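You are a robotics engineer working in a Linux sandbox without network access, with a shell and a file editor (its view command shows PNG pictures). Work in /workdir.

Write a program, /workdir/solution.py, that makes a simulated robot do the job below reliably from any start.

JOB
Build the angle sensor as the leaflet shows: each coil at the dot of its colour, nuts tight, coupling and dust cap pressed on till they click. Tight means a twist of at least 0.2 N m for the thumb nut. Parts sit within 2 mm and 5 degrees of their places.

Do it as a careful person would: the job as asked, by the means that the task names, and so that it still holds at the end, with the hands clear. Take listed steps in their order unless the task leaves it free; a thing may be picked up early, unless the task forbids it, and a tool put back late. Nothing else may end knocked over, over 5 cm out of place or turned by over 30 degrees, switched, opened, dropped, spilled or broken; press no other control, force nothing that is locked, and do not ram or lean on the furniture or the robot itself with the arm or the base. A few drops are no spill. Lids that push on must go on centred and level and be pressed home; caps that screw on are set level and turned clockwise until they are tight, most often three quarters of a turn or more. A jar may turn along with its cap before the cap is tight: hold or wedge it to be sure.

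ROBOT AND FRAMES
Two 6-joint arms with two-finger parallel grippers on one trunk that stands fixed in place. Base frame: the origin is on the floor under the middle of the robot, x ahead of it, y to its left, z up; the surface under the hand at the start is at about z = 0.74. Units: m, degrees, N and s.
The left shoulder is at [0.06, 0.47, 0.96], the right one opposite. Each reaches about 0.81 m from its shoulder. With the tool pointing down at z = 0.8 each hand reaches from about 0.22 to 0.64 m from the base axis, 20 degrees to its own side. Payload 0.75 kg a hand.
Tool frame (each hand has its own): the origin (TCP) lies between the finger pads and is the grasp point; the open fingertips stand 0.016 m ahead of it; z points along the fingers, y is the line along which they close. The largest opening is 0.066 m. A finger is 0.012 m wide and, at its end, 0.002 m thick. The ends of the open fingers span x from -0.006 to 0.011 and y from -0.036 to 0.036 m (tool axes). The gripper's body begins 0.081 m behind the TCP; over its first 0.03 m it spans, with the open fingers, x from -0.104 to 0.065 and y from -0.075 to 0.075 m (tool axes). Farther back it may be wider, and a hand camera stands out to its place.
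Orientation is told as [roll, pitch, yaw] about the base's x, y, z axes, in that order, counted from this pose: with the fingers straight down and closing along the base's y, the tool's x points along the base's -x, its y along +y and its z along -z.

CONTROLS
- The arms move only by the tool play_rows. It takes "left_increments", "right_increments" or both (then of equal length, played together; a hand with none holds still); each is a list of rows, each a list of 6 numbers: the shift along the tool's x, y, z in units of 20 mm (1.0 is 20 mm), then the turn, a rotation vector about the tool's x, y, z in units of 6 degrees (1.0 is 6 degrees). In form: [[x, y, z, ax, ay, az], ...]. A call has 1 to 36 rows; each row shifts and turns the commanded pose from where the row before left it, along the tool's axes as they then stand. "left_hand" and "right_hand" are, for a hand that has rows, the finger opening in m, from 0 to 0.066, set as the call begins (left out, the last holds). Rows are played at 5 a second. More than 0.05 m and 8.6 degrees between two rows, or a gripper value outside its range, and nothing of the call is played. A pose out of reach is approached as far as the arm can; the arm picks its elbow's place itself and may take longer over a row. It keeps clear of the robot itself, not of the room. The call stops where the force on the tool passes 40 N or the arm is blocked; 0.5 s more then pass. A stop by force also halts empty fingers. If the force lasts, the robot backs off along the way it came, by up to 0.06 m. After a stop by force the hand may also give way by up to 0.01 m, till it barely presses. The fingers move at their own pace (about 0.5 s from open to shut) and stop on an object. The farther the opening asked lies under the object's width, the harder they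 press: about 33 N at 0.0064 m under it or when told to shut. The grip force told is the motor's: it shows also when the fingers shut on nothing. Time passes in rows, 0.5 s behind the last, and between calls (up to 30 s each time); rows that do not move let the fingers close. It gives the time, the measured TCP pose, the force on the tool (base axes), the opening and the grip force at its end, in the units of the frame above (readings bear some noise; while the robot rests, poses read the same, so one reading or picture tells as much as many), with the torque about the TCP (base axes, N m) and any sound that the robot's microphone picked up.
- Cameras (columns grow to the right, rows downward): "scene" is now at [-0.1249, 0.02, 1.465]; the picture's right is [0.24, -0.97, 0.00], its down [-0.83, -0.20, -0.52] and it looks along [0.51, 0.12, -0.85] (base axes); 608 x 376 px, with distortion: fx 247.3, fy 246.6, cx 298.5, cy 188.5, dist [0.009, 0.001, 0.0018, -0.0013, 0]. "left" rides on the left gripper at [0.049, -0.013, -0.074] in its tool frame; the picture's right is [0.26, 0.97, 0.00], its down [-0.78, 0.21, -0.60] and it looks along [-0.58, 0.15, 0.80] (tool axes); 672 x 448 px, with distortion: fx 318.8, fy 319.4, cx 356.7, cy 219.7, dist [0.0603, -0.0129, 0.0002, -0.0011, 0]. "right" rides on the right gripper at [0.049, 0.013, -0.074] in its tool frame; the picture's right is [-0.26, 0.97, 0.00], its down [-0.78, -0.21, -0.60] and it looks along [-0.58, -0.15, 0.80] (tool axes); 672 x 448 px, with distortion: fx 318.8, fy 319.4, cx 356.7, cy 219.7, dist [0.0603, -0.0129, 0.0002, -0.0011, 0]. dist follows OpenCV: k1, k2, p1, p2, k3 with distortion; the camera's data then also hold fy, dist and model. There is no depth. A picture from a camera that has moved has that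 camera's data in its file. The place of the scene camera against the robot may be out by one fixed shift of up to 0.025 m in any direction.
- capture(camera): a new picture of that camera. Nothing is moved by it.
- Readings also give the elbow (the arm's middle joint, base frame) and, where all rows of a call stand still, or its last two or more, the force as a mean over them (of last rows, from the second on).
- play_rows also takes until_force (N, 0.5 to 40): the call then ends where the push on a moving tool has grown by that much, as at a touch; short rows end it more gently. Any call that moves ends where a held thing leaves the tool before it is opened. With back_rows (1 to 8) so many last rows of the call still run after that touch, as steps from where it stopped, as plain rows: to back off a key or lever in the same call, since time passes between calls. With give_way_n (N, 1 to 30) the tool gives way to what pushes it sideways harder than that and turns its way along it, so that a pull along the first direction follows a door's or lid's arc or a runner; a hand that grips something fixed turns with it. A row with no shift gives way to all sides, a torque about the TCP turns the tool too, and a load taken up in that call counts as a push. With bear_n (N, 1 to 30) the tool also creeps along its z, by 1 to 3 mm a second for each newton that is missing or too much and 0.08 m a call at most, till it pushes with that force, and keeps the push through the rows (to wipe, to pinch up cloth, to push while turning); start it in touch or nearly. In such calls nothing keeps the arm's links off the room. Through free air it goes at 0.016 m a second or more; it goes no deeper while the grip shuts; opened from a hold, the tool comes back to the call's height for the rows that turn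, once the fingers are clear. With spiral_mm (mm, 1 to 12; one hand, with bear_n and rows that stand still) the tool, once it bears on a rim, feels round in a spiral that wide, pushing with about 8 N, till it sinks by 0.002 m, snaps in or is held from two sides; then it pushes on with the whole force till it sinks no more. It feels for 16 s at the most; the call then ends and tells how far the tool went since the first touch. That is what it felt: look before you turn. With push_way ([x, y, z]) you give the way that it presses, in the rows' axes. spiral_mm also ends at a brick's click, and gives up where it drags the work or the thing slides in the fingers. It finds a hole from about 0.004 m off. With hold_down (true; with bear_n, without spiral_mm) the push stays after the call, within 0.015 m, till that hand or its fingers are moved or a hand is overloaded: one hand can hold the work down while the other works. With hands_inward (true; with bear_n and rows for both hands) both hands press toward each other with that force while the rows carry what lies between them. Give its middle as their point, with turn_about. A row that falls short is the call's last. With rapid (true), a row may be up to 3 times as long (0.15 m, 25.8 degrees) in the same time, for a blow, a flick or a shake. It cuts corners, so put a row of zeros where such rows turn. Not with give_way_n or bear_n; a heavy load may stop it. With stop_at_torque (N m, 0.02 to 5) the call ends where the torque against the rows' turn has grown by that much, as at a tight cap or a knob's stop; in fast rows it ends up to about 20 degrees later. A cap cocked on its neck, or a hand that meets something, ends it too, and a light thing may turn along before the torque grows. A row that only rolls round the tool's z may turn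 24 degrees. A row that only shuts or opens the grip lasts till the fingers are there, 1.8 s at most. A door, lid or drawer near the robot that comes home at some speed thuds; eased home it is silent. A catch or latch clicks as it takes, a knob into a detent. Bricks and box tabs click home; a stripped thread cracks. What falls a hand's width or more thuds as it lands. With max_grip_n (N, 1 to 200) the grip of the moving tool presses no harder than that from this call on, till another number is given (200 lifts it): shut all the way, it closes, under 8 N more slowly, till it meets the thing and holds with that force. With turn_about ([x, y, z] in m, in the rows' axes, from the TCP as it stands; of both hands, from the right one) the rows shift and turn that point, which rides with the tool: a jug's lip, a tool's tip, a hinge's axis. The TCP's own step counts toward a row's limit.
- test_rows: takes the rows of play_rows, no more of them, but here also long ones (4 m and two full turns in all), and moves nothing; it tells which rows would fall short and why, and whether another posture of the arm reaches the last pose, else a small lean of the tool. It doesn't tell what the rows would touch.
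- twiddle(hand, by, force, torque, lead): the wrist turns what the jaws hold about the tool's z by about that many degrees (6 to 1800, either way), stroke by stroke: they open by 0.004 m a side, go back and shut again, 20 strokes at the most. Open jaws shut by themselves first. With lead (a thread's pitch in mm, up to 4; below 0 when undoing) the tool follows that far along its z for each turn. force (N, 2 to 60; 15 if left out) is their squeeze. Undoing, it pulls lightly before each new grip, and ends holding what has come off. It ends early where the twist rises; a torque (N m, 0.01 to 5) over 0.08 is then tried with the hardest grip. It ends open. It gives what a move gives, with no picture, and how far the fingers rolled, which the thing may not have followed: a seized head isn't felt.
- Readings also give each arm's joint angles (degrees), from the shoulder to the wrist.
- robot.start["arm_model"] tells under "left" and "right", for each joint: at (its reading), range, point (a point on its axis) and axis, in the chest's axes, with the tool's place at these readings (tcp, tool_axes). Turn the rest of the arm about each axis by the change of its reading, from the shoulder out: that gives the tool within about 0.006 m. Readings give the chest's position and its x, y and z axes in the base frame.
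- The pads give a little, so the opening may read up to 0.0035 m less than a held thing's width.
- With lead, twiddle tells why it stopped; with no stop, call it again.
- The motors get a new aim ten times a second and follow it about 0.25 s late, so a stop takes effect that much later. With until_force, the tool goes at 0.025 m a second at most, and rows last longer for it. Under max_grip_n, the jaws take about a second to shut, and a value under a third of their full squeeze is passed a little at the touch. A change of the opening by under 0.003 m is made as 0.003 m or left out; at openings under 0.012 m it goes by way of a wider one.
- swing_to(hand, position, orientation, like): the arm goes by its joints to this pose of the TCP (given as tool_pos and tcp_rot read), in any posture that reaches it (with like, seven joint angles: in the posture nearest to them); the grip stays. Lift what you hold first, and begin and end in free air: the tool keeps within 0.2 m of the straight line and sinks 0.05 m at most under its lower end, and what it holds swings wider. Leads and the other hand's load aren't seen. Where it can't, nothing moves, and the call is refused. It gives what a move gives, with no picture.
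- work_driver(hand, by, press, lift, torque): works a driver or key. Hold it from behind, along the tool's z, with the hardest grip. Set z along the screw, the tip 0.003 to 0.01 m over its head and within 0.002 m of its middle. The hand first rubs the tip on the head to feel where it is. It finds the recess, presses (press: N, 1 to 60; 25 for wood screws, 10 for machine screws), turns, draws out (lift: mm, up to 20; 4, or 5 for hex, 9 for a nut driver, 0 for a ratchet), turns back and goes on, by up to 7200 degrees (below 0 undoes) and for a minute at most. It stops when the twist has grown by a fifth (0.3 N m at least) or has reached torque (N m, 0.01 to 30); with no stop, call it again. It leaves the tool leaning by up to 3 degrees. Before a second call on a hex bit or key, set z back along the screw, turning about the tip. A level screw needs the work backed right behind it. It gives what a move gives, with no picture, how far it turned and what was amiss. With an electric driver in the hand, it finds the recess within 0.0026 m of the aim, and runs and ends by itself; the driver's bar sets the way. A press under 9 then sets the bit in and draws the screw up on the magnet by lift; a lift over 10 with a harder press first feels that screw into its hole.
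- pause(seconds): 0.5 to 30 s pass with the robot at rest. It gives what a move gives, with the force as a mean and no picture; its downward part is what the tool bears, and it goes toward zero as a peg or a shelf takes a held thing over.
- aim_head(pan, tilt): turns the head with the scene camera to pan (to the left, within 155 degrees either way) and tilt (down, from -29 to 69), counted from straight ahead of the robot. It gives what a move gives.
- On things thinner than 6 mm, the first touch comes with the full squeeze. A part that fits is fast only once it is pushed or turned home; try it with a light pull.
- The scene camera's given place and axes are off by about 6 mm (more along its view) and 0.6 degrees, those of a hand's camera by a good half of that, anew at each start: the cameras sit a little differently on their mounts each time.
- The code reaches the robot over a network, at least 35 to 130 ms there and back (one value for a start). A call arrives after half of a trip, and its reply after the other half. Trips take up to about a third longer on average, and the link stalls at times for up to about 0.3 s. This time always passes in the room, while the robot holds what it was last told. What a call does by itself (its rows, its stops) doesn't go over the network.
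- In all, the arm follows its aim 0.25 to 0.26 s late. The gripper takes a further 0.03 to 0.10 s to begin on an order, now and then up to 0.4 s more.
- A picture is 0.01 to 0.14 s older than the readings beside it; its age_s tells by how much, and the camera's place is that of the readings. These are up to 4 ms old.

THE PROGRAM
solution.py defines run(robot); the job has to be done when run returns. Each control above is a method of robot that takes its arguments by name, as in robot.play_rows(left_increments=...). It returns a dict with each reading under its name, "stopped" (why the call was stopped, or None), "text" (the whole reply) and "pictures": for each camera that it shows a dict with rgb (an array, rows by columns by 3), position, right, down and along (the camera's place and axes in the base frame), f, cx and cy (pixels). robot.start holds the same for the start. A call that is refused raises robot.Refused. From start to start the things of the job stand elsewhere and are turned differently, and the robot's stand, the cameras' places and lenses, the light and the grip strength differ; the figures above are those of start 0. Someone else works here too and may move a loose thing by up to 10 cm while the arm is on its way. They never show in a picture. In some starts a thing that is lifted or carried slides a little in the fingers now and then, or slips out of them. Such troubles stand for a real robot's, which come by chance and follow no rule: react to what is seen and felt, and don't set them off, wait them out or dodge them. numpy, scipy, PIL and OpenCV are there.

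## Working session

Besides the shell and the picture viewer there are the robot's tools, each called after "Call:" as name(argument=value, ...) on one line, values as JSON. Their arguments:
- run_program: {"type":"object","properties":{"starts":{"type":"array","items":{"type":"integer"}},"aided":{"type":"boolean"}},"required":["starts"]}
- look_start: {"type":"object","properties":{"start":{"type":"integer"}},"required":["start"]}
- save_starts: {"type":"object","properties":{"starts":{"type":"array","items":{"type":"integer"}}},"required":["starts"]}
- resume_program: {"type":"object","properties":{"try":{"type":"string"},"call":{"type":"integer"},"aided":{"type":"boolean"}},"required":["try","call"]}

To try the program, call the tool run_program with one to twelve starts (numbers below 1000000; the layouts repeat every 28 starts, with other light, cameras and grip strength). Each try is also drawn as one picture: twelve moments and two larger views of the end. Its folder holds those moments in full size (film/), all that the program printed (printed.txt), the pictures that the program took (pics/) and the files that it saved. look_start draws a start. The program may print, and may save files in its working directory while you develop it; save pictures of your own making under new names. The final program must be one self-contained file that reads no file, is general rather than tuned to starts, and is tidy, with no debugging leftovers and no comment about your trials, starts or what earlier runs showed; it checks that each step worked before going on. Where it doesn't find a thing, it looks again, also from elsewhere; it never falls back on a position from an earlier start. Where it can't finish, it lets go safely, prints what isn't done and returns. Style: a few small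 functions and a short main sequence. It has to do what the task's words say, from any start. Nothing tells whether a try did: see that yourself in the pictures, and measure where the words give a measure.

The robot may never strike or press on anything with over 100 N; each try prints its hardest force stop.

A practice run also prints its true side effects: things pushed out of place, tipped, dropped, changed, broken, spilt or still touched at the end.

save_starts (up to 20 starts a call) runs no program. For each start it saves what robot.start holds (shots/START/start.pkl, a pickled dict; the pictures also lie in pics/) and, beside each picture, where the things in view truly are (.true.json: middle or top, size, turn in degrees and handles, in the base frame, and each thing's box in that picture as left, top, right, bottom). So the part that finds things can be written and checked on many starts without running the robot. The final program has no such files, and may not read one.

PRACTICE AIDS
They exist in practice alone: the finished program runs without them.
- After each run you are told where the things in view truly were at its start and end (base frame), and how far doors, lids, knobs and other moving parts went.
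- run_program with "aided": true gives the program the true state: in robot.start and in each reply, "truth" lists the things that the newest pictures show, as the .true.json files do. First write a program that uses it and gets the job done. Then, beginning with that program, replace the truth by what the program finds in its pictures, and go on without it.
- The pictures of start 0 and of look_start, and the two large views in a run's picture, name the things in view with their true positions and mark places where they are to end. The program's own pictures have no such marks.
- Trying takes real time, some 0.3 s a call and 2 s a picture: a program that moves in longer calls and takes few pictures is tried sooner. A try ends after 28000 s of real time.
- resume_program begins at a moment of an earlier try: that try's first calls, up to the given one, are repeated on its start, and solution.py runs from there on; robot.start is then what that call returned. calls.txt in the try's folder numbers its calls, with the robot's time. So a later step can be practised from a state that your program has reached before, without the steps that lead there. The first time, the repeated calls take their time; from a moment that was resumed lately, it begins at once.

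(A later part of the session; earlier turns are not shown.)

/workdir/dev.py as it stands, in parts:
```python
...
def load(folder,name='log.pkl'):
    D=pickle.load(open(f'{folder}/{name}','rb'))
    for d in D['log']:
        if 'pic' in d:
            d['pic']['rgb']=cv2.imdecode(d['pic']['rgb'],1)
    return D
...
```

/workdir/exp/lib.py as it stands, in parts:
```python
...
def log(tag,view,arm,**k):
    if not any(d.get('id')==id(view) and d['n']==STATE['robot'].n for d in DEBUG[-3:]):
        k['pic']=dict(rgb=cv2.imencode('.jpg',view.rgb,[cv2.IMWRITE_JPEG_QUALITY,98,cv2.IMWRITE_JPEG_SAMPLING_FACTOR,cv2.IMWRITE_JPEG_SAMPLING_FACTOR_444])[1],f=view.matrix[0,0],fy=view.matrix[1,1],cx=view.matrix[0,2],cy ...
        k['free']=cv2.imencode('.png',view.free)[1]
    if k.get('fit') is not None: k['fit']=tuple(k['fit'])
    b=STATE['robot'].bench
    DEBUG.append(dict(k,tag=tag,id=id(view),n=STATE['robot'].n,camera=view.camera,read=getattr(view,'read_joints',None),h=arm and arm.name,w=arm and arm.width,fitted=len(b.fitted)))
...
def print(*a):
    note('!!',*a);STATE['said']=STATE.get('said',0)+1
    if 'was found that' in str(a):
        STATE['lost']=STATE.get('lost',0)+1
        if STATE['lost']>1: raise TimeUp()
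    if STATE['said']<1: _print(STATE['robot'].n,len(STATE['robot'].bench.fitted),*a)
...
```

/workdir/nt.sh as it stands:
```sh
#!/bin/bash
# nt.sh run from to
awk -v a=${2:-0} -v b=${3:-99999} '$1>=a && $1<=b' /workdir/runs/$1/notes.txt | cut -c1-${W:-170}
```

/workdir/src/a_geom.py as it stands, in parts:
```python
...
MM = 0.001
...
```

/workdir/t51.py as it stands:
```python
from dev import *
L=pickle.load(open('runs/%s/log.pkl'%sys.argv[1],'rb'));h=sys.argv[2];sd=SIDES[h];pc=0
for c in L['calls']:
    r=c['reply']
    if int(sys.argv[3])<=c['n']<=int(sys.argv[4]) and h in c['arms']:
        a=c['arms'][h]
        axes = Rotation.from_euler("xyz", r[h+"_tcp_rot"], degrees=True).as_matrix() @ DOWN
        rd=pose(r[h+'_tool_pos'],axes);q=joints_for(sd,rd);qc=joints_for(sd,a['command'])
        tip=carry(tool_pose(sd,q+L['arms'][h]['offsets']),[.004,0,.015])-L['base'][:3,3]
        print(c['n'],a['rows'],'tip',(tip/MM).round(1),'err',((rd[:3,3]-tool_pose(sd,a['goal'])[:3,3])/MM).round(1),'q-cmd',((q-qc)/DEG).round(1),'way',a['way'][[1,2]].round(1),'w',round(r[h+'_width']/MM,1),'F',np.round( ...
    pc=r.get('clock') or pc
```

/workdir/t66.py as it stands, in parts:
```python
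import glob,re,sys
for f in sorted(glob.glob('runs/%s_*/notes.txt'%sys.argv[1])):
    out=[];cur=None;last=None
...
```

```bash
cd /workdir && python t51.py 057_start81 right 571 590 | cut -c1-130; cat > t67.py <<'E'
from t53 import *
import re
for f in sorted(glob.glob('runs/05[037]_*/notes.txt')):
    try: L=pickle.load(open(f.replace('notes.txt','log.pkl'),'rb'))
    except Exception as e: continue
    C={c['n']:c for c in L['calls']};last=None;row=[]
    for l in open(f):
        w=l.split()
        if w[1]=='peck': last=1
        elif w[1]=='stroke' and last:
            last=None;n=int(w[0]);h=list(C[n]['arms'])[0];z=lambda k:C[k]['reply'][h+'_tool_pos'][2]/MM;F=lambda k:C[k]['reply'][h+'_ft_force'][2]
            s=f'{z(n+1)-z(n):.1f}/{F(n+1):.0f}'
            two=C[n+2]['arms'].get(h,{}).get('rows')==2
            if two: s+=f' {z(n+2)-z(n):.1f}/{F(n+2):.0f}'
            row.append(s+('' if two and z(n+2)-z(n)<2.5 else ' FREE'))
    print(f[5:-10],' | '.join(row))
E
python t67.py
```

```text
571 1 tip [-29.9 -52.8  69.6] err [ 1.4 -2.  -0.8] q-cmd [-0.4  0.4  1.4  0.  -0.4 -0.5] way [ 1. -1.] w 24.8 F [ -7 -11   0] dt 0
572 1 tip [-30.8 -51.3  70. ] err [ 0.4 -0.5 -0.4] q-cmd [-0.2  0.4  1.2 -0.1 -0.4 -0.3] way [ 1. -1.] w 24.8 F [ -7 -12  -1] dt 0
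573 7 tip [-31.3 -50.5  64.4] err [0.6 1.3 2.9] q-cmd [-0.2  0.4 -0.1 -0.1  0.1 -0.2] way [1. 1.] w 24.4 F [-2 -4  4] dt 2.0 {} 
574 20 tip [-31.1 -50.6  63.7] err [1.  2.6 5.7] q-cmd [ 0.2  0.2  0.5  0.  -0.1 -0.7] way [ 1. -1.] w 24.4 F [-8 -9  3] dt 4.6 {}
575 3 tip [-30.  -49.3  68.8] err [ 1.1  1.2 -0.9] q-cmd [ 0.1  2.7  0.5  0.2 -0.2  0.2] way [-1. -1.] w 24.4 F [ -7 -10 -15] dt 1
576 20 tip [-31.6 -51.   67.2] err [-0.3 -0.1 -5.3] q-cmd [ 0.2  1.9  0.6 -0.1 -0.   0.5] way [ 0.2 -1. ] w 24.2 F [-2 -4 -3] dt 4
577 1 tip [-30.3 -49.4  75.5] err [0.8 1.3 3.2] q-cmd [ 0.2  2.1  0.1 -0.  -0.1 -0.1] way [-1.  1.] w 24.2 F [ 8 12 -2] dt 0.7 {} 
579 2 tip [-30.5 -50.8  71.4] err [0.2 0.1 0.8] q-cmd [-0.3  0.7  0.5  0.2  0.3 -0.2] way [ 1. -1.] w 24.2 F [ -8 -12  -1] dt 1.1 
580 7 tip [-30.5 -52.7  66.6] err [0.8 0.5 4.9] q-cmd [-0.1  0.1  0.1 -0.2  0.2 -0.2] way [1. 1.] w 24.2 F [-4 -6  3] dt 2.0 {} 
581 7 tip [-31.1 -51.4  65.6] err [0.4 1.4 3.9] q-cmd [-0.1  0.2  0.1  0.  -0.  -0.1] way [1. 1.] w 24.2 F [5 7 7] dt 2.0 {} 
582 7 tip [-30.5 -51.7  65.8] err [0.6 1.6 4.1] q-cmd [ 0.3  0.4 -0.2 -0.1  0.3  0.1] way [1. 1.] w 24.2 F [6 9 8] dt 1.9 {} 
583 7 tip [-30.8 -51.9  65.8] err [0.4 1.6 4.1] q-cmd [ 0.3  0.2  0.1 -0.1 -0.   0.1] way [1. 1.] w 24.2 F [5 8 7] dt 2.0 {} 
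584 20 tip [-31.7 -50.4  65.6] err [0.7 3.7 6.3] q-cmd [ 0.4  1.9 -0.1 -0.1 -0.3 -0.5] way [-1.  1.] w 24.2 F [ 9 15 -1] dt 4.7 {}
585 3 tip [-31.3 -49.7  68.1] err [ 0.3  0.6 -3.5] q-cmd [ 0.2  2.5  1.2 -0.1 -0.8 -0.1] way [-1. -1.] w 24.2 F [ -4  -4 -16] dt 1
586 2 tip [-31.3 -49.7  68.2] err [ 0.3  0.6 -4.4] q-cmd [ 0.2  2.6  1.3 -0.1 -0.9 -0.1] way [-1. -1.] w 24.2 F [ -2   0 -16] dt 1
587 20 tip [-29.8 -51.6  75.3] err [ 0.9 -0.6  2.7] q-cmd [-0.3  2.2 -0.1 -0.1  0.5  0.4] way [-1.  1.] w 24.2 F [ 6  9 -3] dt 4.5
588 1 tip [-30.7 -51.3  71.1] err [-0.1 -0.4 -1.5] q-cmd [-0.2  0.4  0.7 -0.1 -0.4 -0.1] way [1. 1.] w 24.2 F [3 3 1] dt 0.8 {} 
590 1 tip [-32.2 -50.9  71.2] err [-1.2  0.1  0.1] q-cmd [-0.2  0.3  1.4  0.4 -0.4 -0.6] way [ 1. -1.] w 24.2 F [ -8 -13  -1] dt 1
050_start1 
050_start2 1.2/-8 0.8/-8 | 0.3/-8 0.3/-9 | 0.3/-14 0.5/-15
050_start3 1.8/-8 1.8/-8 | 0.1/-11 0.0/-13 | 0.3/-10 0.3/-10
050_start5 0.2/-8 0.4/-11 | 1.1/-7 1.1/-8 | 0.1/-13 0.1/-14
050_start6 3.6/-10 FREE | 9.8/-3 FREE | 0.4/-11 0.7/-10 | 5.3/-0 FREE | 0.4/-10 0.4/-11
050_start8 1.0/-12 1.5/-10 | 0.7/-14 1.7/-17 | 0.2/-11 0.3/-11
050_start9 -0.1/-8 0.2/-12 | 0.1/-14 0.1/-15 | -0.1/-14 -0.1/-15
053_start10 0.2/-8 0.2/-9 | 0.1/-9 0.2/-10 | 0.2/-9 0.2/-9
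053_start11 -0.2/-9 -0.1/-9 | -0.2/-10 -0.2/-10 | 0.1/-14 0.1/-14
053_start12 5.8/-4 FREE | 2.1/-10 2.9/-10 FREE | 1.4/-9 1.9/-11 | 0.4/-8 0.4/-9 | 0.4/-11 0.5/-11
053_start13 0.3/-9 0.4/-9 | 0.3/-8 0.5/-15 | 0.4/-10 0.9/-16
053_start14 -0.1/-9 0.5/-10 | -0.1/-10 -0.1/-10 | 0.0/-12 0.0/-12
053_start16 
053_start26 -0.1/-8 -0.1/-8 | 0.2/-13 0.1/-12 | 0.1/-14 1.0/-16
053_start27 -0.1/-10 -0.1/-9 | 0.0/-7 0.0/-8 | 0.8/-13 2.0/-14
053_start35 
053_start43 0.5/-7 0.7/-10 | 2.1/-12 2.4/-13 | 0.4/-13 0.4/-13
057_start56 0.1/-10 0.1/-10 | 0.0/-11 0.1/-12 | 0.2/-15 0.3/-15
057_start73 3.0/-10 FREE | 6.0/-4 FREE | 0.1/-4 0.2/-4 | 0.8/-11 0.9/-12 | 0.0/-13 0.2/-16
057_start74 4.6/-4 FREE | 0.3/-8 0.3/-7 | 1.5/-10 1.3/-11
057_start75 0.7/-8 0.7/-8 | 0.4/-7 0.4/-8 | 0.4/-13 0.4/-12
057_start76 1.7/-10 1.6/-10 | 0.0/-10 0.1/-13 | -0.3/-9 -0.2/-13
057_start77 
057_start78 0.3/-11 0.4/-11 | 1.6/-11 1.6/-10 | 0.3/-13 0.3/-15
057_start79 -0.1/-8 -0.1/-8 | 0.1/-6 0.0/-8 | 0.0/-13 0.6/-14
057_start80 1.1/-11 1.4/-11 | 0.0/-7 0.1/-10 | 0.2/-12 0.2/-14
057_start81 0.4/-11 0.5/-11 | 5.1/-15 FREE | 2.5/-16 2.6/-16 FREE | 7.7/-6 FREE | 2.9/-14 FREE | 5.1/-0 FREE
```

```bash
cd /workdir && sed -n 617,626p runs/057_start81/calls.txt | cut -c1-300; python - <<'E'
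import pickle
L=pickle.load(open('/workdir/runs/057_start81/log.pkl','rb'))
for c in L['calls']:
    if 618<=c['n']<=621: print(c['n'],c['args'],{k:v for k,v in c['reply'].items() if k.startswith('right') and 'elbow' not in k or k in('stopped','clock','heard') or k not in L['calls'][600]['reply']})
E
cat t51.py
```

```text
617 1008.5 s play_rows
618 1010.4 s play_rows
619 1011.2 s play_rows
620 1014.6 s play_rows
621 1016.4 s play_rows
622 1017.2 s play_rows
623 1021.8 s play_rows
624 1021.8 s capture
625 1023.3 s play_rows
626 1024.2 s play_rows
618 {} {'stopped': None, 'clock': 1010.4, 'right_tool_pos': [0.3877, 0.0019, 0.827], 'right_tcp_rot': [0.5, 10.0, 100.6], 'right_ft_force': [-2.9, -8.8, 10.0], 'right_wrist_torque': [0.06, -0.08, -0.04], 'right_width': 0.0226, 'right_gripper_force': 32.2, 'right_joint angles': [57.5, 68.2, 0.0, 20.3, -6.5, 99.1, -43.8], "right joints allow a turn about the tool's z of": [210.0, -130.0]}
619 {} {'stopped': None, 'clock': 1011.2, 'right_tool_pos': [0.3873, 0.0017, 0.826], 'right_tcp_rot': [0.3, 10.0, 100.2], 'right_ft_force': [14.3, 16.8, 29.7], 'right_wrist_torque': [0.02, -0.04, 0.08], 'right_width': 0.0226, 'right_gripper_force': 31.7, 'right_joint angles': [57.5, 67.3, 0.0, 22.3, -6.6, 97.9, -43.2], 'right hand out of reach, approached as far as the arm can': 'row 1 (row 1: joint 2 at its end (1 is at the shoulder); short by 0.01 m and 2.0 degrees)', "right joints allow a turn about the tool's z of": [210.0, -130.0]}
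620 {} {'stopped': 'stopped in row 15 (right hand): the force on the tool passed its limit at 41 N (the readings are from after the stop); the commanded pose is now the measured one', 'clock': 1014.6, 'right_tool_pos': [0.3964, 0.0096, 0.8311], 'right_tcp_rot': [3.8, 13.0, -160.6], 'right_ft_force': [-6.0, -9.9, -0.2], 'right_wrist_torque': [0.08, 0.04, 0.04], 'right_width': 0.0206, 'right_gripper_force': 32.0, 'right_joint angles': [58.7, 50.4, 0.0, 55.2, -12.1, 67.2, -136.4], "right joints allow a turn about the tool's z of": [310.0, -40.0], 'stops so far': '1, the hardest at 41 N', 'stopped in row 15 (right hand)': 'the force on the tool passed its limit at 41 N (the readings are from after the stop); the commanded pose is now the measured one'}
621 {} {'stopped': None, 'clock': 1016.4, 'right_tool_pos': [0.3933, 0.01, 0.8308], 'right_tcp_rot': [5.6, 11.5, -124.5], 'right_ft_force': [4.5, 7.7, -3.0], 'right_wrist_torque': [0.12, 0.04, -0.11], 'right_width': 0.0205, 'right_gripper_force': 31.9, 'right_joint angles': [57.2, 47.1, 0.0, 61.3, -6.8, 60.4, -175.0], 'right hand out of reach, approached as far as the arm can': 'row 6 (row 6: joint 6 at its end (1 is at the shoulder); short by 0.002 m and 7.0 degrees)', "right joints allow a turn about the tool's z of": [350.0, 0.0], 'stops so far': '1, the hardest at 41 N'}
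from dev import *
L=pickle.load(open('runs/%s/log.pkl'%sys.argv[1],'rb'));h=sys.argv[2];sd=SIDES[h];pc=0
for c in L['calls']:
    r=c['reply']
    if int(sys.argv[3])<=c['n']<=int(sys.argv[4]) and h in c['arms']:
        a=c['arms'][h]
        axes = Rotation.from_euler("xyz", r[h+"_tcp_rot"], degrees=True).as_matrix() @ DOWN
        rd=pose(r[h+'_tool_pos'],axes);q=joints_for(sd,rd);qc=joints_for(sd,a['command'])
        tip=carry(tool_pose(sd,q+L['arms'][h]['offsets']),[.004,0,.015])-L['base'][:3,3]
        print(c['n'],a['rows'],'tip',(tip/MM).round(1),'err',((rd[:3,3]-tool_pose(sd,a['goal'])[:3,3])/MM).round(1),'q-cmd',((q-qc)/DEG).round(1),'way',a['way'][[1,2]].round(1),'w',round(r[h+'_width']/MM,1),'F',np.round(r[h+'_ft_force']).astype(int),'dt',round(r['clock']-pc,1),{k[-4:]:v for k,v in c['args'].items()},r['stopped'] or '')
    pc=r.get('clock') or pc
```

```bash
cd /workdir && python - <<'E'
import pickle,glob,collections
keys=collections.Counter();loads=[]
for f in sorted(glob.glob('/workdir/runs/0[345]*/log.pkl')):
    try: L=pickle.load(open(f,'rb'))
    except Exception: continue
    pc=0;prev=None
    for c in L.get('calls',[]):
        r=c['reply']
        for k,v in r.items():
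            if not k.startswith(('left_','right_','stopped in')) and 'joints allow' not in k: keys[k]+=1
            if 'out of reach' in k: print(f[14:-8],c['n'],[a['rows'] for a in c.get('arms',{}).values()],round(r['clock']-pc,1),v[:140],r['stopped'])
        if prev and prev['name']=='play_rows' and 0.0 in prev['args'].values() and c.get('arms') and '/05' in f:
            h=list(c['arms'])[0]
            if r[h+'_tool_pos'][2]-prev['reply'][h+'_tool_pos'][2]>.03: loads.append(r[h+'_ft_force'][2])
        pc=r.get('clock') or pc;prev=c
print(keys)
import numpy as np;print(np.percentile(loads,[0,1,5,25,50,75,95,100]))
E
```

```text
032_start0 355 [] 2.1 row 7 (row 7: joint 6 at its end (1 is at the shoulder); short by 0.002 m and 4.0 degrees) None
032_start0 359 [] 2.9 row 12 (row 12: joint 6 at its end (1 is at the shoulder); short by 0.002 m and 8.0 degrees) None
032_start0 370 [] 2.6 row 10 (row 10: joint 6 at its end (1 is at the shoulder); short by 0.002 m and 8.0 degrees) None
032_start0 374 [] 3.0 row 12 (row 12: joint 6 at its end (1 is at the shoulder); short by 0.002 m and 8.0 degrees) None
032_start0 385 [] 2.6 row 10 (row 10: joint 6 at its end (1 is at the shoulder); short by 0.002 m and 8.0 degrees) None
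032_start0 389 [] 2.9 row 12 (row 12: joint 6 at its end (1 is at the shoulder); short by 0.001 m and 8.0 degrees) None
034_start0 435 [] 656.4 row 1 (row 1: joint 6 at its end (1 is at the shoulder); short by 0.004 m and 7.0 degrees) None
050_start9 631 [3] 1.7 row 1 (row 1: the arm would meet the robot's body; short by 0.006 m and 1.0 degrees) None
050_start9 636 [5] 1.3 row 4 (row 4: the arm would meet the robot's body; short by 0.004 m and 0.0 degrees) None
050_start9 820 [3] 1.3 row 1 (row 1: the arm would meet the robot's body; short by 0.006 m and 1.0 degrees) None
050_start9 826 [5] 1.1 row 3 (row 3: the arm would meet the robot's body; short by 0.005 m and 0.0 degrees) None
050_start9 831 [5] 1.4 row 4 (row 4: the arm would meet the robot's body; short by 0.01 m and 0.0 degrees) None
057_start81 619 [21] 0.8 row 1 (row 1: joint 2 at its end (1 is at the shoulder); short by 0.01 m and 2.0 degrees) None
057_start81 621 [36] 1.8 row 6 (row 6: joint 6 at its end (1 is at the shoulder); short by 0.002 m and 7.0 degrees) None
057_start81 622 [3] 0.8 row 1 (row 1: joint 6 at its end (1 is at the shoulder); short by 0.015 m and 5.0 degrees) None
Counter({'stopped': 26542, 'truth': 26474, 'clock': 21331, 'chest position': 21331, 'chest axes': 21331, 'head pan, tilt': 21331, 'taken': 5211, 'stops so far': 1578, 'text': 881, 'heard': 45, 'left hand out of reach, approached as far as the arm can': 12, 'right hand out of reach, approached as far as the arm can': 3, 'fingers rolled': 2, 'strokes': 2})
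[-8.2   -7.492 -6.7   -5.3   -4.7   -4.2   -3.4    0.8  ]
```

```bash
cd /workdir && ./nt.sh 057_start77 318 420 | grep -v -E "travel 1 1|sensor" | cut -c1-190; python show.py s2 c340 057_start77 $(grep -E "SEATED" runs/057_start77/notes.txt | awk '$1>315{print $1}' | head -8)
```

```text
318 SEATED? 0.85 68 [0.0,-0.3,-0.0,0.2,0.1,0.0] free 0.88 65 [-0.2,-0.3,-0.4,0.2,0.7,0.0] true [0.4,-1.6,-0.0] 0
318 ===== 9 spacer t 509 cpu 62 rss [335,243]
318 route spacer 1 left 4.17 45.0 1.37 2.7974021
318 route spacer 1 left 4.17 45.0 1.37 2.7974021
318 travel 1 2 -3.07
321 loose 0.76 0 [0.4,-0.1,-0.5,0.1,-2.9,-0.9]
327 gripped 12.0 [0.5,1.6,0.7] q3 145.13
329 held 0.8 65 [1.6,0.1,-1.4,0.1,9.5,-0.6]
332 held 0.61 61 [-0.0,0.2,1.4,-0.2,1.2,0.6]
332   true-mine [-4.0,-0.0,0.6] tilt 171 1.1
335  peck 0 [-0.4,-0.2] 0.0 dz -3.0
336 lower [5.6,-0.6,48.0]
337 lower [5.0,-0.1,47.5]
338 held 0.86 65 [1.0,0.6,-1.9,-0.5,0.4,1.3]
338   true-mine [-3.2,-0.1,0.6] tilt 176 1.2
343 SEATED? 0.0 0 [0.0,0.0,0.0,0.0,0.0,0.0] free 0.34 63 [0.2,-0.5,32.9,3.1,-0.9,-0.0] true [0.0,-0.6,0.7] 180
343 !! The spacer is not in its seat yet.
343 route spacer 1 left 0.34 0.0 0.06 0.2741214
345 loose 0.51 0 [-10.5,-11.4,5.2,-36.8,80.2,37.8]
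345 route spacer 1 right 4.19 35.0 2.51 1.6776575
345 route spacer 1 right 4.19 35.0 2.51 1.6776575
349 loose 0.34 0 [-25.7,-31.3,-3.7,141.3,-101.5,1.7]
358 found spacer 0.46 [578.7,40.3,748.0] 99
358 route spacer 1 left 10.67 55.0 5.77 4.9021564
358 route spacer 2 left 8.08 90.0 0.5 0.11851955
361 loose 0.78 0 [-0.0,-0.8,-0.4,0.6,-0.1,0.4]
364 gripped 12.0 [0.1,-1.0,-0.4] q3 117.66
366 held 0.83 71 [0.3,-0.4,-2.8,-0.0,3.8,-0.8]
368 held 0.73 71 [0.1,0.0,-0.1,-0.0,-0.7,0.2]
374 route spacer 1 left 4.96 45.0 2.16 2.7974021
374 route spacer 1 left 4.96 45.0 2.16 2.7974021
376 loose 0.74 0 [0.9,0.2,-0.5,0.5,-0.8,-0.7]
383 gripped 12.3 [0.5,0.1,0.9] q3 123.76
385 held 0.82 64 [0.6,0.3,0.9,-0.5,-2.4,0.8]
388 held 0.74 64 [0.0,-0.1,0.3,0.2,1.9,-0.4]
388   true-mine [-1.6,0.9,0.1] tilt 2 1.9
391  peck 0 [-0.3,-0.4] 0.0 dz -3.7
392 lower [2.8,-0.2,36.8]
393 lower [2.5,-0.2,37.0]
394 held 0.61 63 [0.3,-0.0,-2.1,0.1,2.3,-0.3]
394   true-mine [-1.1,0.1,0.4] tilt 1 1.2
399 SEATED? 0.65 32 [0.3,-0.1,0.1,0.1,0.2,0.0] free 0.89 100 [0.7,-0.1,37.6,-0.2,0.8,-159.6] true [-0.2,-0.3,0.5] 180
399 !! The spacer is not in its seat yet.
399 route spacer 1 left 0.31 0.0 0.03 0.28172898
402 loose 0.85 0 [1.3,-1.4,-0.1,-0.6,-2.3,0.1]
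406 gripped 12.0 [-0.1,-0.2,0.1] q3 68.92
409 held 0.84 50 [-1.7,-0.1,-0.3,-0.3,-3.2,-0.1]
413 held 0.87 50 [-0.2,0.0,0.3,-0.1,0.2,-0.0]
413   true-mine [-1.6,0.4,-0.1] tilt 1 0.2
415  peck 0 [1.0,0.3] 0.0 dz -5.4
416 lower [1.8,-1.9,37.5]
417 lower [1.3,-1.9,37.4]
418 held 0.63 53 [0.9,0.1,0.4,-0.1,2.3,-0.0]
418   true-mine [-1.3,0.4,1.4] tilt 1 2.5
```

View /workdir/v/a.png

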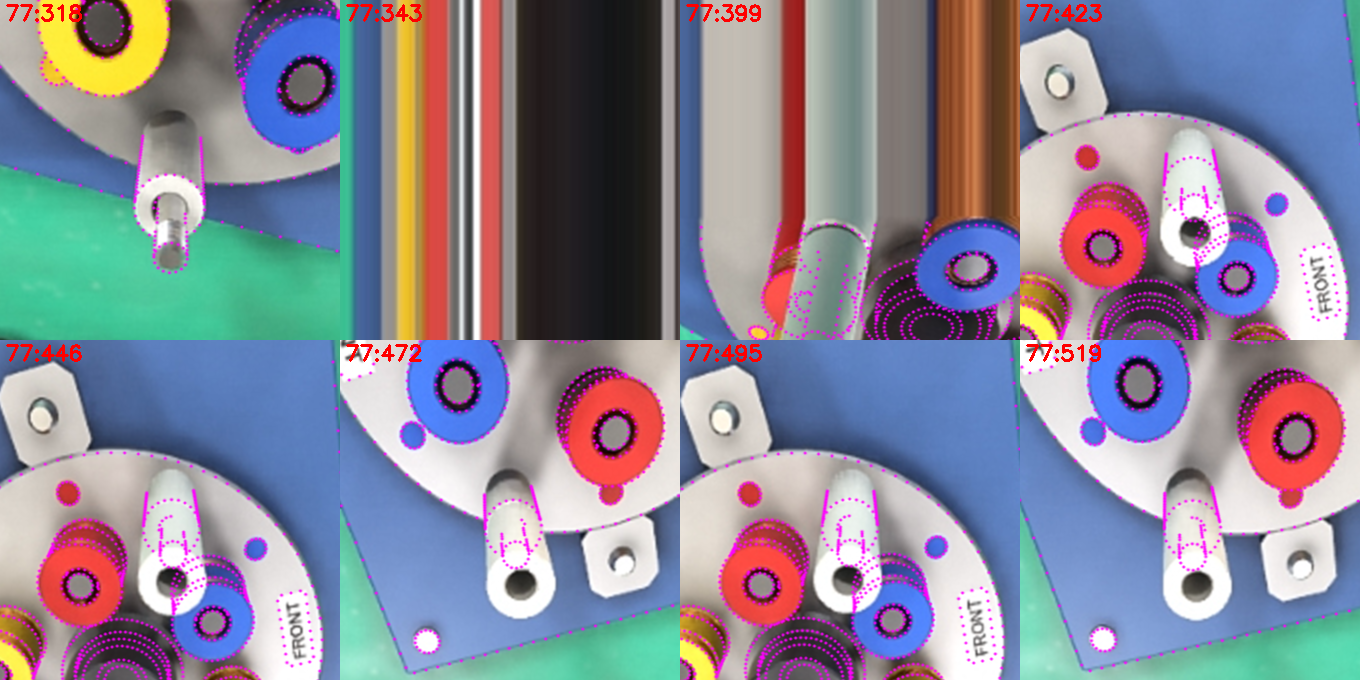

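```bash
cd /workdir && ./nt.sh 057_start74 490 536 | grep -v -E "travel 1 1|sensor" | cut -c1-150; ./nt.sh 057_start74 705 920 | grep -v -E "travel 1 1|sensor" | cut -c1-150 | head -60; python show.py s1 c330 057_start74 $(grep -E "loose|held" runs/057_start74/notes.txt | awk '$1>490&&$1<536||$1>712{print $1}' | head -12)
```

```text
491 SEATED? 0.71 174 [-0.2,0.5,-0.1,-0.1,0.1,0.0] free 0.74 169 [-0.3,0.5,-0.6,-0.2,1.3,0.0] true [0.6,1.3,-0.1] 0
491 ===== 14 thumb nut t 762 cpu 68 rss [347,256]
491 route thumb nut 1 left 0.8 20.0 0.16 0.6422185
493 loose 0.71 0 [0.5,-0.5,0.0,-0.6,-1.2,0.2]
499 gripped 24.4 [-0.1,-0.6,-0.1] q3 110.9
500 STOP stopped in row 5 (left hand): the held thing left the tool; the commanded pose is now the measured one
500 !! Trying again: the part slipped out of the fingers
508 route thumb nut 1 left 0.85 20.0 0.21 0.6422185
510 loose 0.75 0 [1.0,-1.0,0.1,-1.7,1.0,0.1]
514 gripped 24.4 [0.8,-0.5,-0.9] q3 111.33
515 STOP stopped in row 5 (left hand): the held thing left the tool; the commanded pose is now the measured one
515 !! Trying again: the part slipped out of the fingers
524 found thumb nut 0.82 [277.3,82.9,749.6] 7
524 route thumb nut 1 left 0.72 20.0 0.08 0.6422185
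527 loose 0.71 0 [2.0,0.6,0.3,5.0,4.7,-0.1]
533 gripped 24.1 [-2.2,2.2,-2.5] q3 78.93
535 held 0.75 63 [-1.2,-0.6,3.5,0.3,0.9,-0.2]
535 arc [-28.0,80.0]
708 SEATED? 0.63 94 [-0.2,-0.0,-0.1,0.2,0.1,-0.0] free 0.65 94 [-0.5,0.0,0.2,0.5,1.1,0.0] true [90.1,51.5,-0.9] 0
708 ===== 16 thumb nut t 1159 cpu 80 rss [347,264]
800 found thumb nut 0.36 [303.9,119.1,754.0] 88
800 route thumb nut 1 left 7.43 -60.0 0.48 6.6591663
800 route thumb nut 2 left 6.34 90.0 0.01 0.005632737
803 loose 0.48 0 [0.6,-0.6,-0.7,1.1,2.1,1.2]
807 gripped 24.8 [0.8,-0.1,-0.3] q3 98.82
809 held 0.4 77 [-0.2,-0.2,0.6,-0.0,-1.7,1.6]
811 held 0.41 77 [-0.0,0.0,0.3,0.0,-0.0,-0.1]
818 route thumb nut 1 left 3.83 40.0 1.72 2.104197
820 loose 0.53 0 [-14.8,-11.1,-1.3,0.5,0.7,-179.0]
820 route thumb nut 1 left 4.39 45.0 1.53 2.864001
820 route thumb nut 1 left 4.39 45.0 1.53 2.864001
822 loose 0.4 0 [16.0,9.3,0.9,-1.4,-0.4,-179.3]
830 !! Trying again: no thumb nut was found that can be taken
919 !! Trying again: no thumb nut was found that can be takenTraceback (most recent call last):
  File "/workdir/show.py", line 12, in <module>
    n=int(a.rstrip('r'));D=[d for d in L['log'] if d['n']==n];d0=[d for d in D if 'pic' in d][0]
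                                                                 ~~~~~~~~~~~~~~~~~~~~~~~~~~~~^^^
IndexError: list index out of range
```

View /workdir/v/a.png

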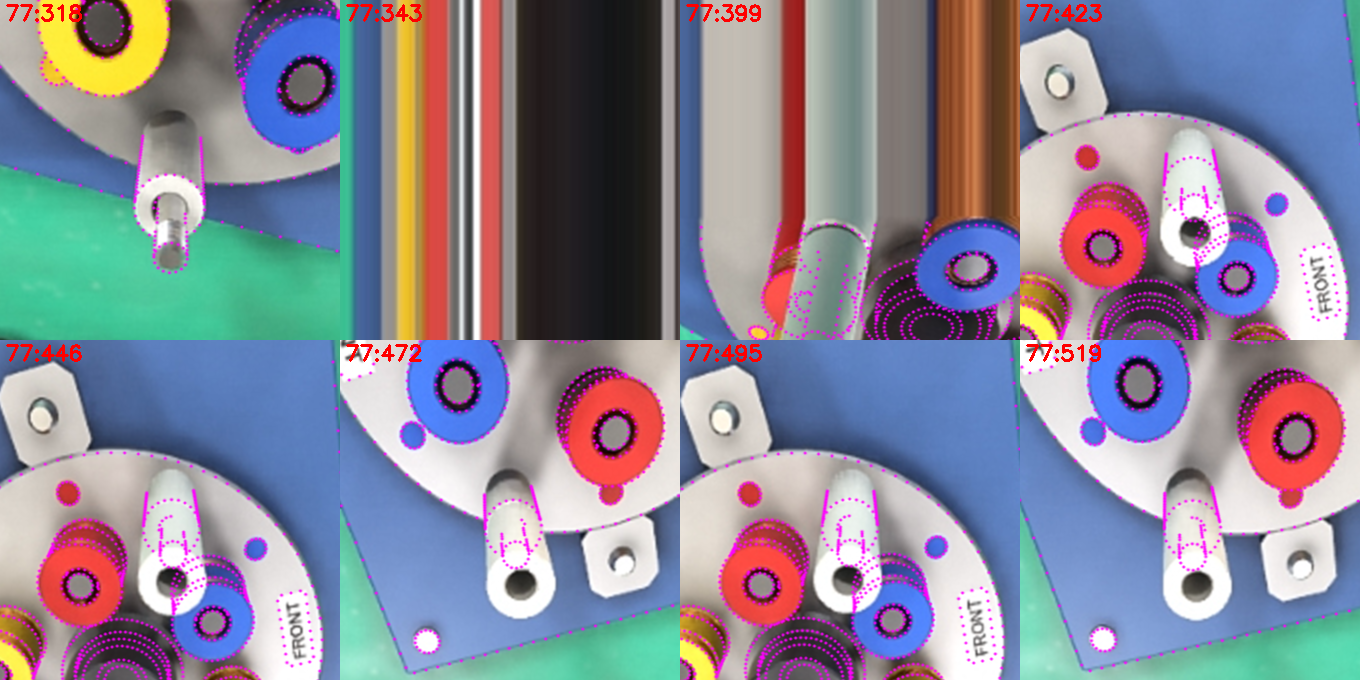

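```bash
cd /workdir && ls -la runs/057_start74/log.pkl runs/057_start73/log.pkl; ls runs/057_start74/pics | wc -l; ls runs/057_start74/pics | tail -4; python - <<'E'
import pickle
L=pickle.load(open('/workdir/runs/057_start74/log.pkl','rb'));print(len(L['calls']),[(d['n'],d['tag'],'pic' in d) for d in L['log'] if 488<d['n']<530 or 800<d['n']<824])
E
grep -E "loose|held" runs/057_start74/notes.txt | awk '$1>490&&$1<536||$1>712{print $1}' | head -12 | tr '\n' ' '
```

```text
-rw-r--r-- 1 agent agent 24191290 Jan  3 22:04 runs/057_start73/log.pkl
-rw-r--r-- 1 agent agent 35977240 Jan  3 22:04 runs/057_start74/log.pkl
478
975_right.json
975_right.png
978_right.json
978_right.png
919 [(491, 'sensor', True), (491, 'seated', False), (493, 'loose', True), (504, 'survey', True), (506, 'survey', True), (508, 'survey', True), (510, 'loose', True), (519, 'survey', True), (521, 'survey', True), (524, 'survey', True), (527, 'loose', True), (803, 'loose', True), (809, 'held', True), (811, 'held', True), (820, 'loose', True), (822, 'loose', True)]
493 500 510 515 527 535 803 809 811 820 822 
```

```bash
cd /workdir && python show.py s1 057_start74 504 506 519 521 && cp v/a.png v/b.png && python show.py s2 c268 057_start74 803 809 811 820 822 803r 809r 811r 820r 822r && python -c "
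import cv2,numpy as np
a=cv2.imread('v/a.png');b=cv2.imread('v/b.png');cv2.imwrite('v/a.png',np.vstack([b[:,:a.shape[1]],a]))"
```

```text
(no output)
```

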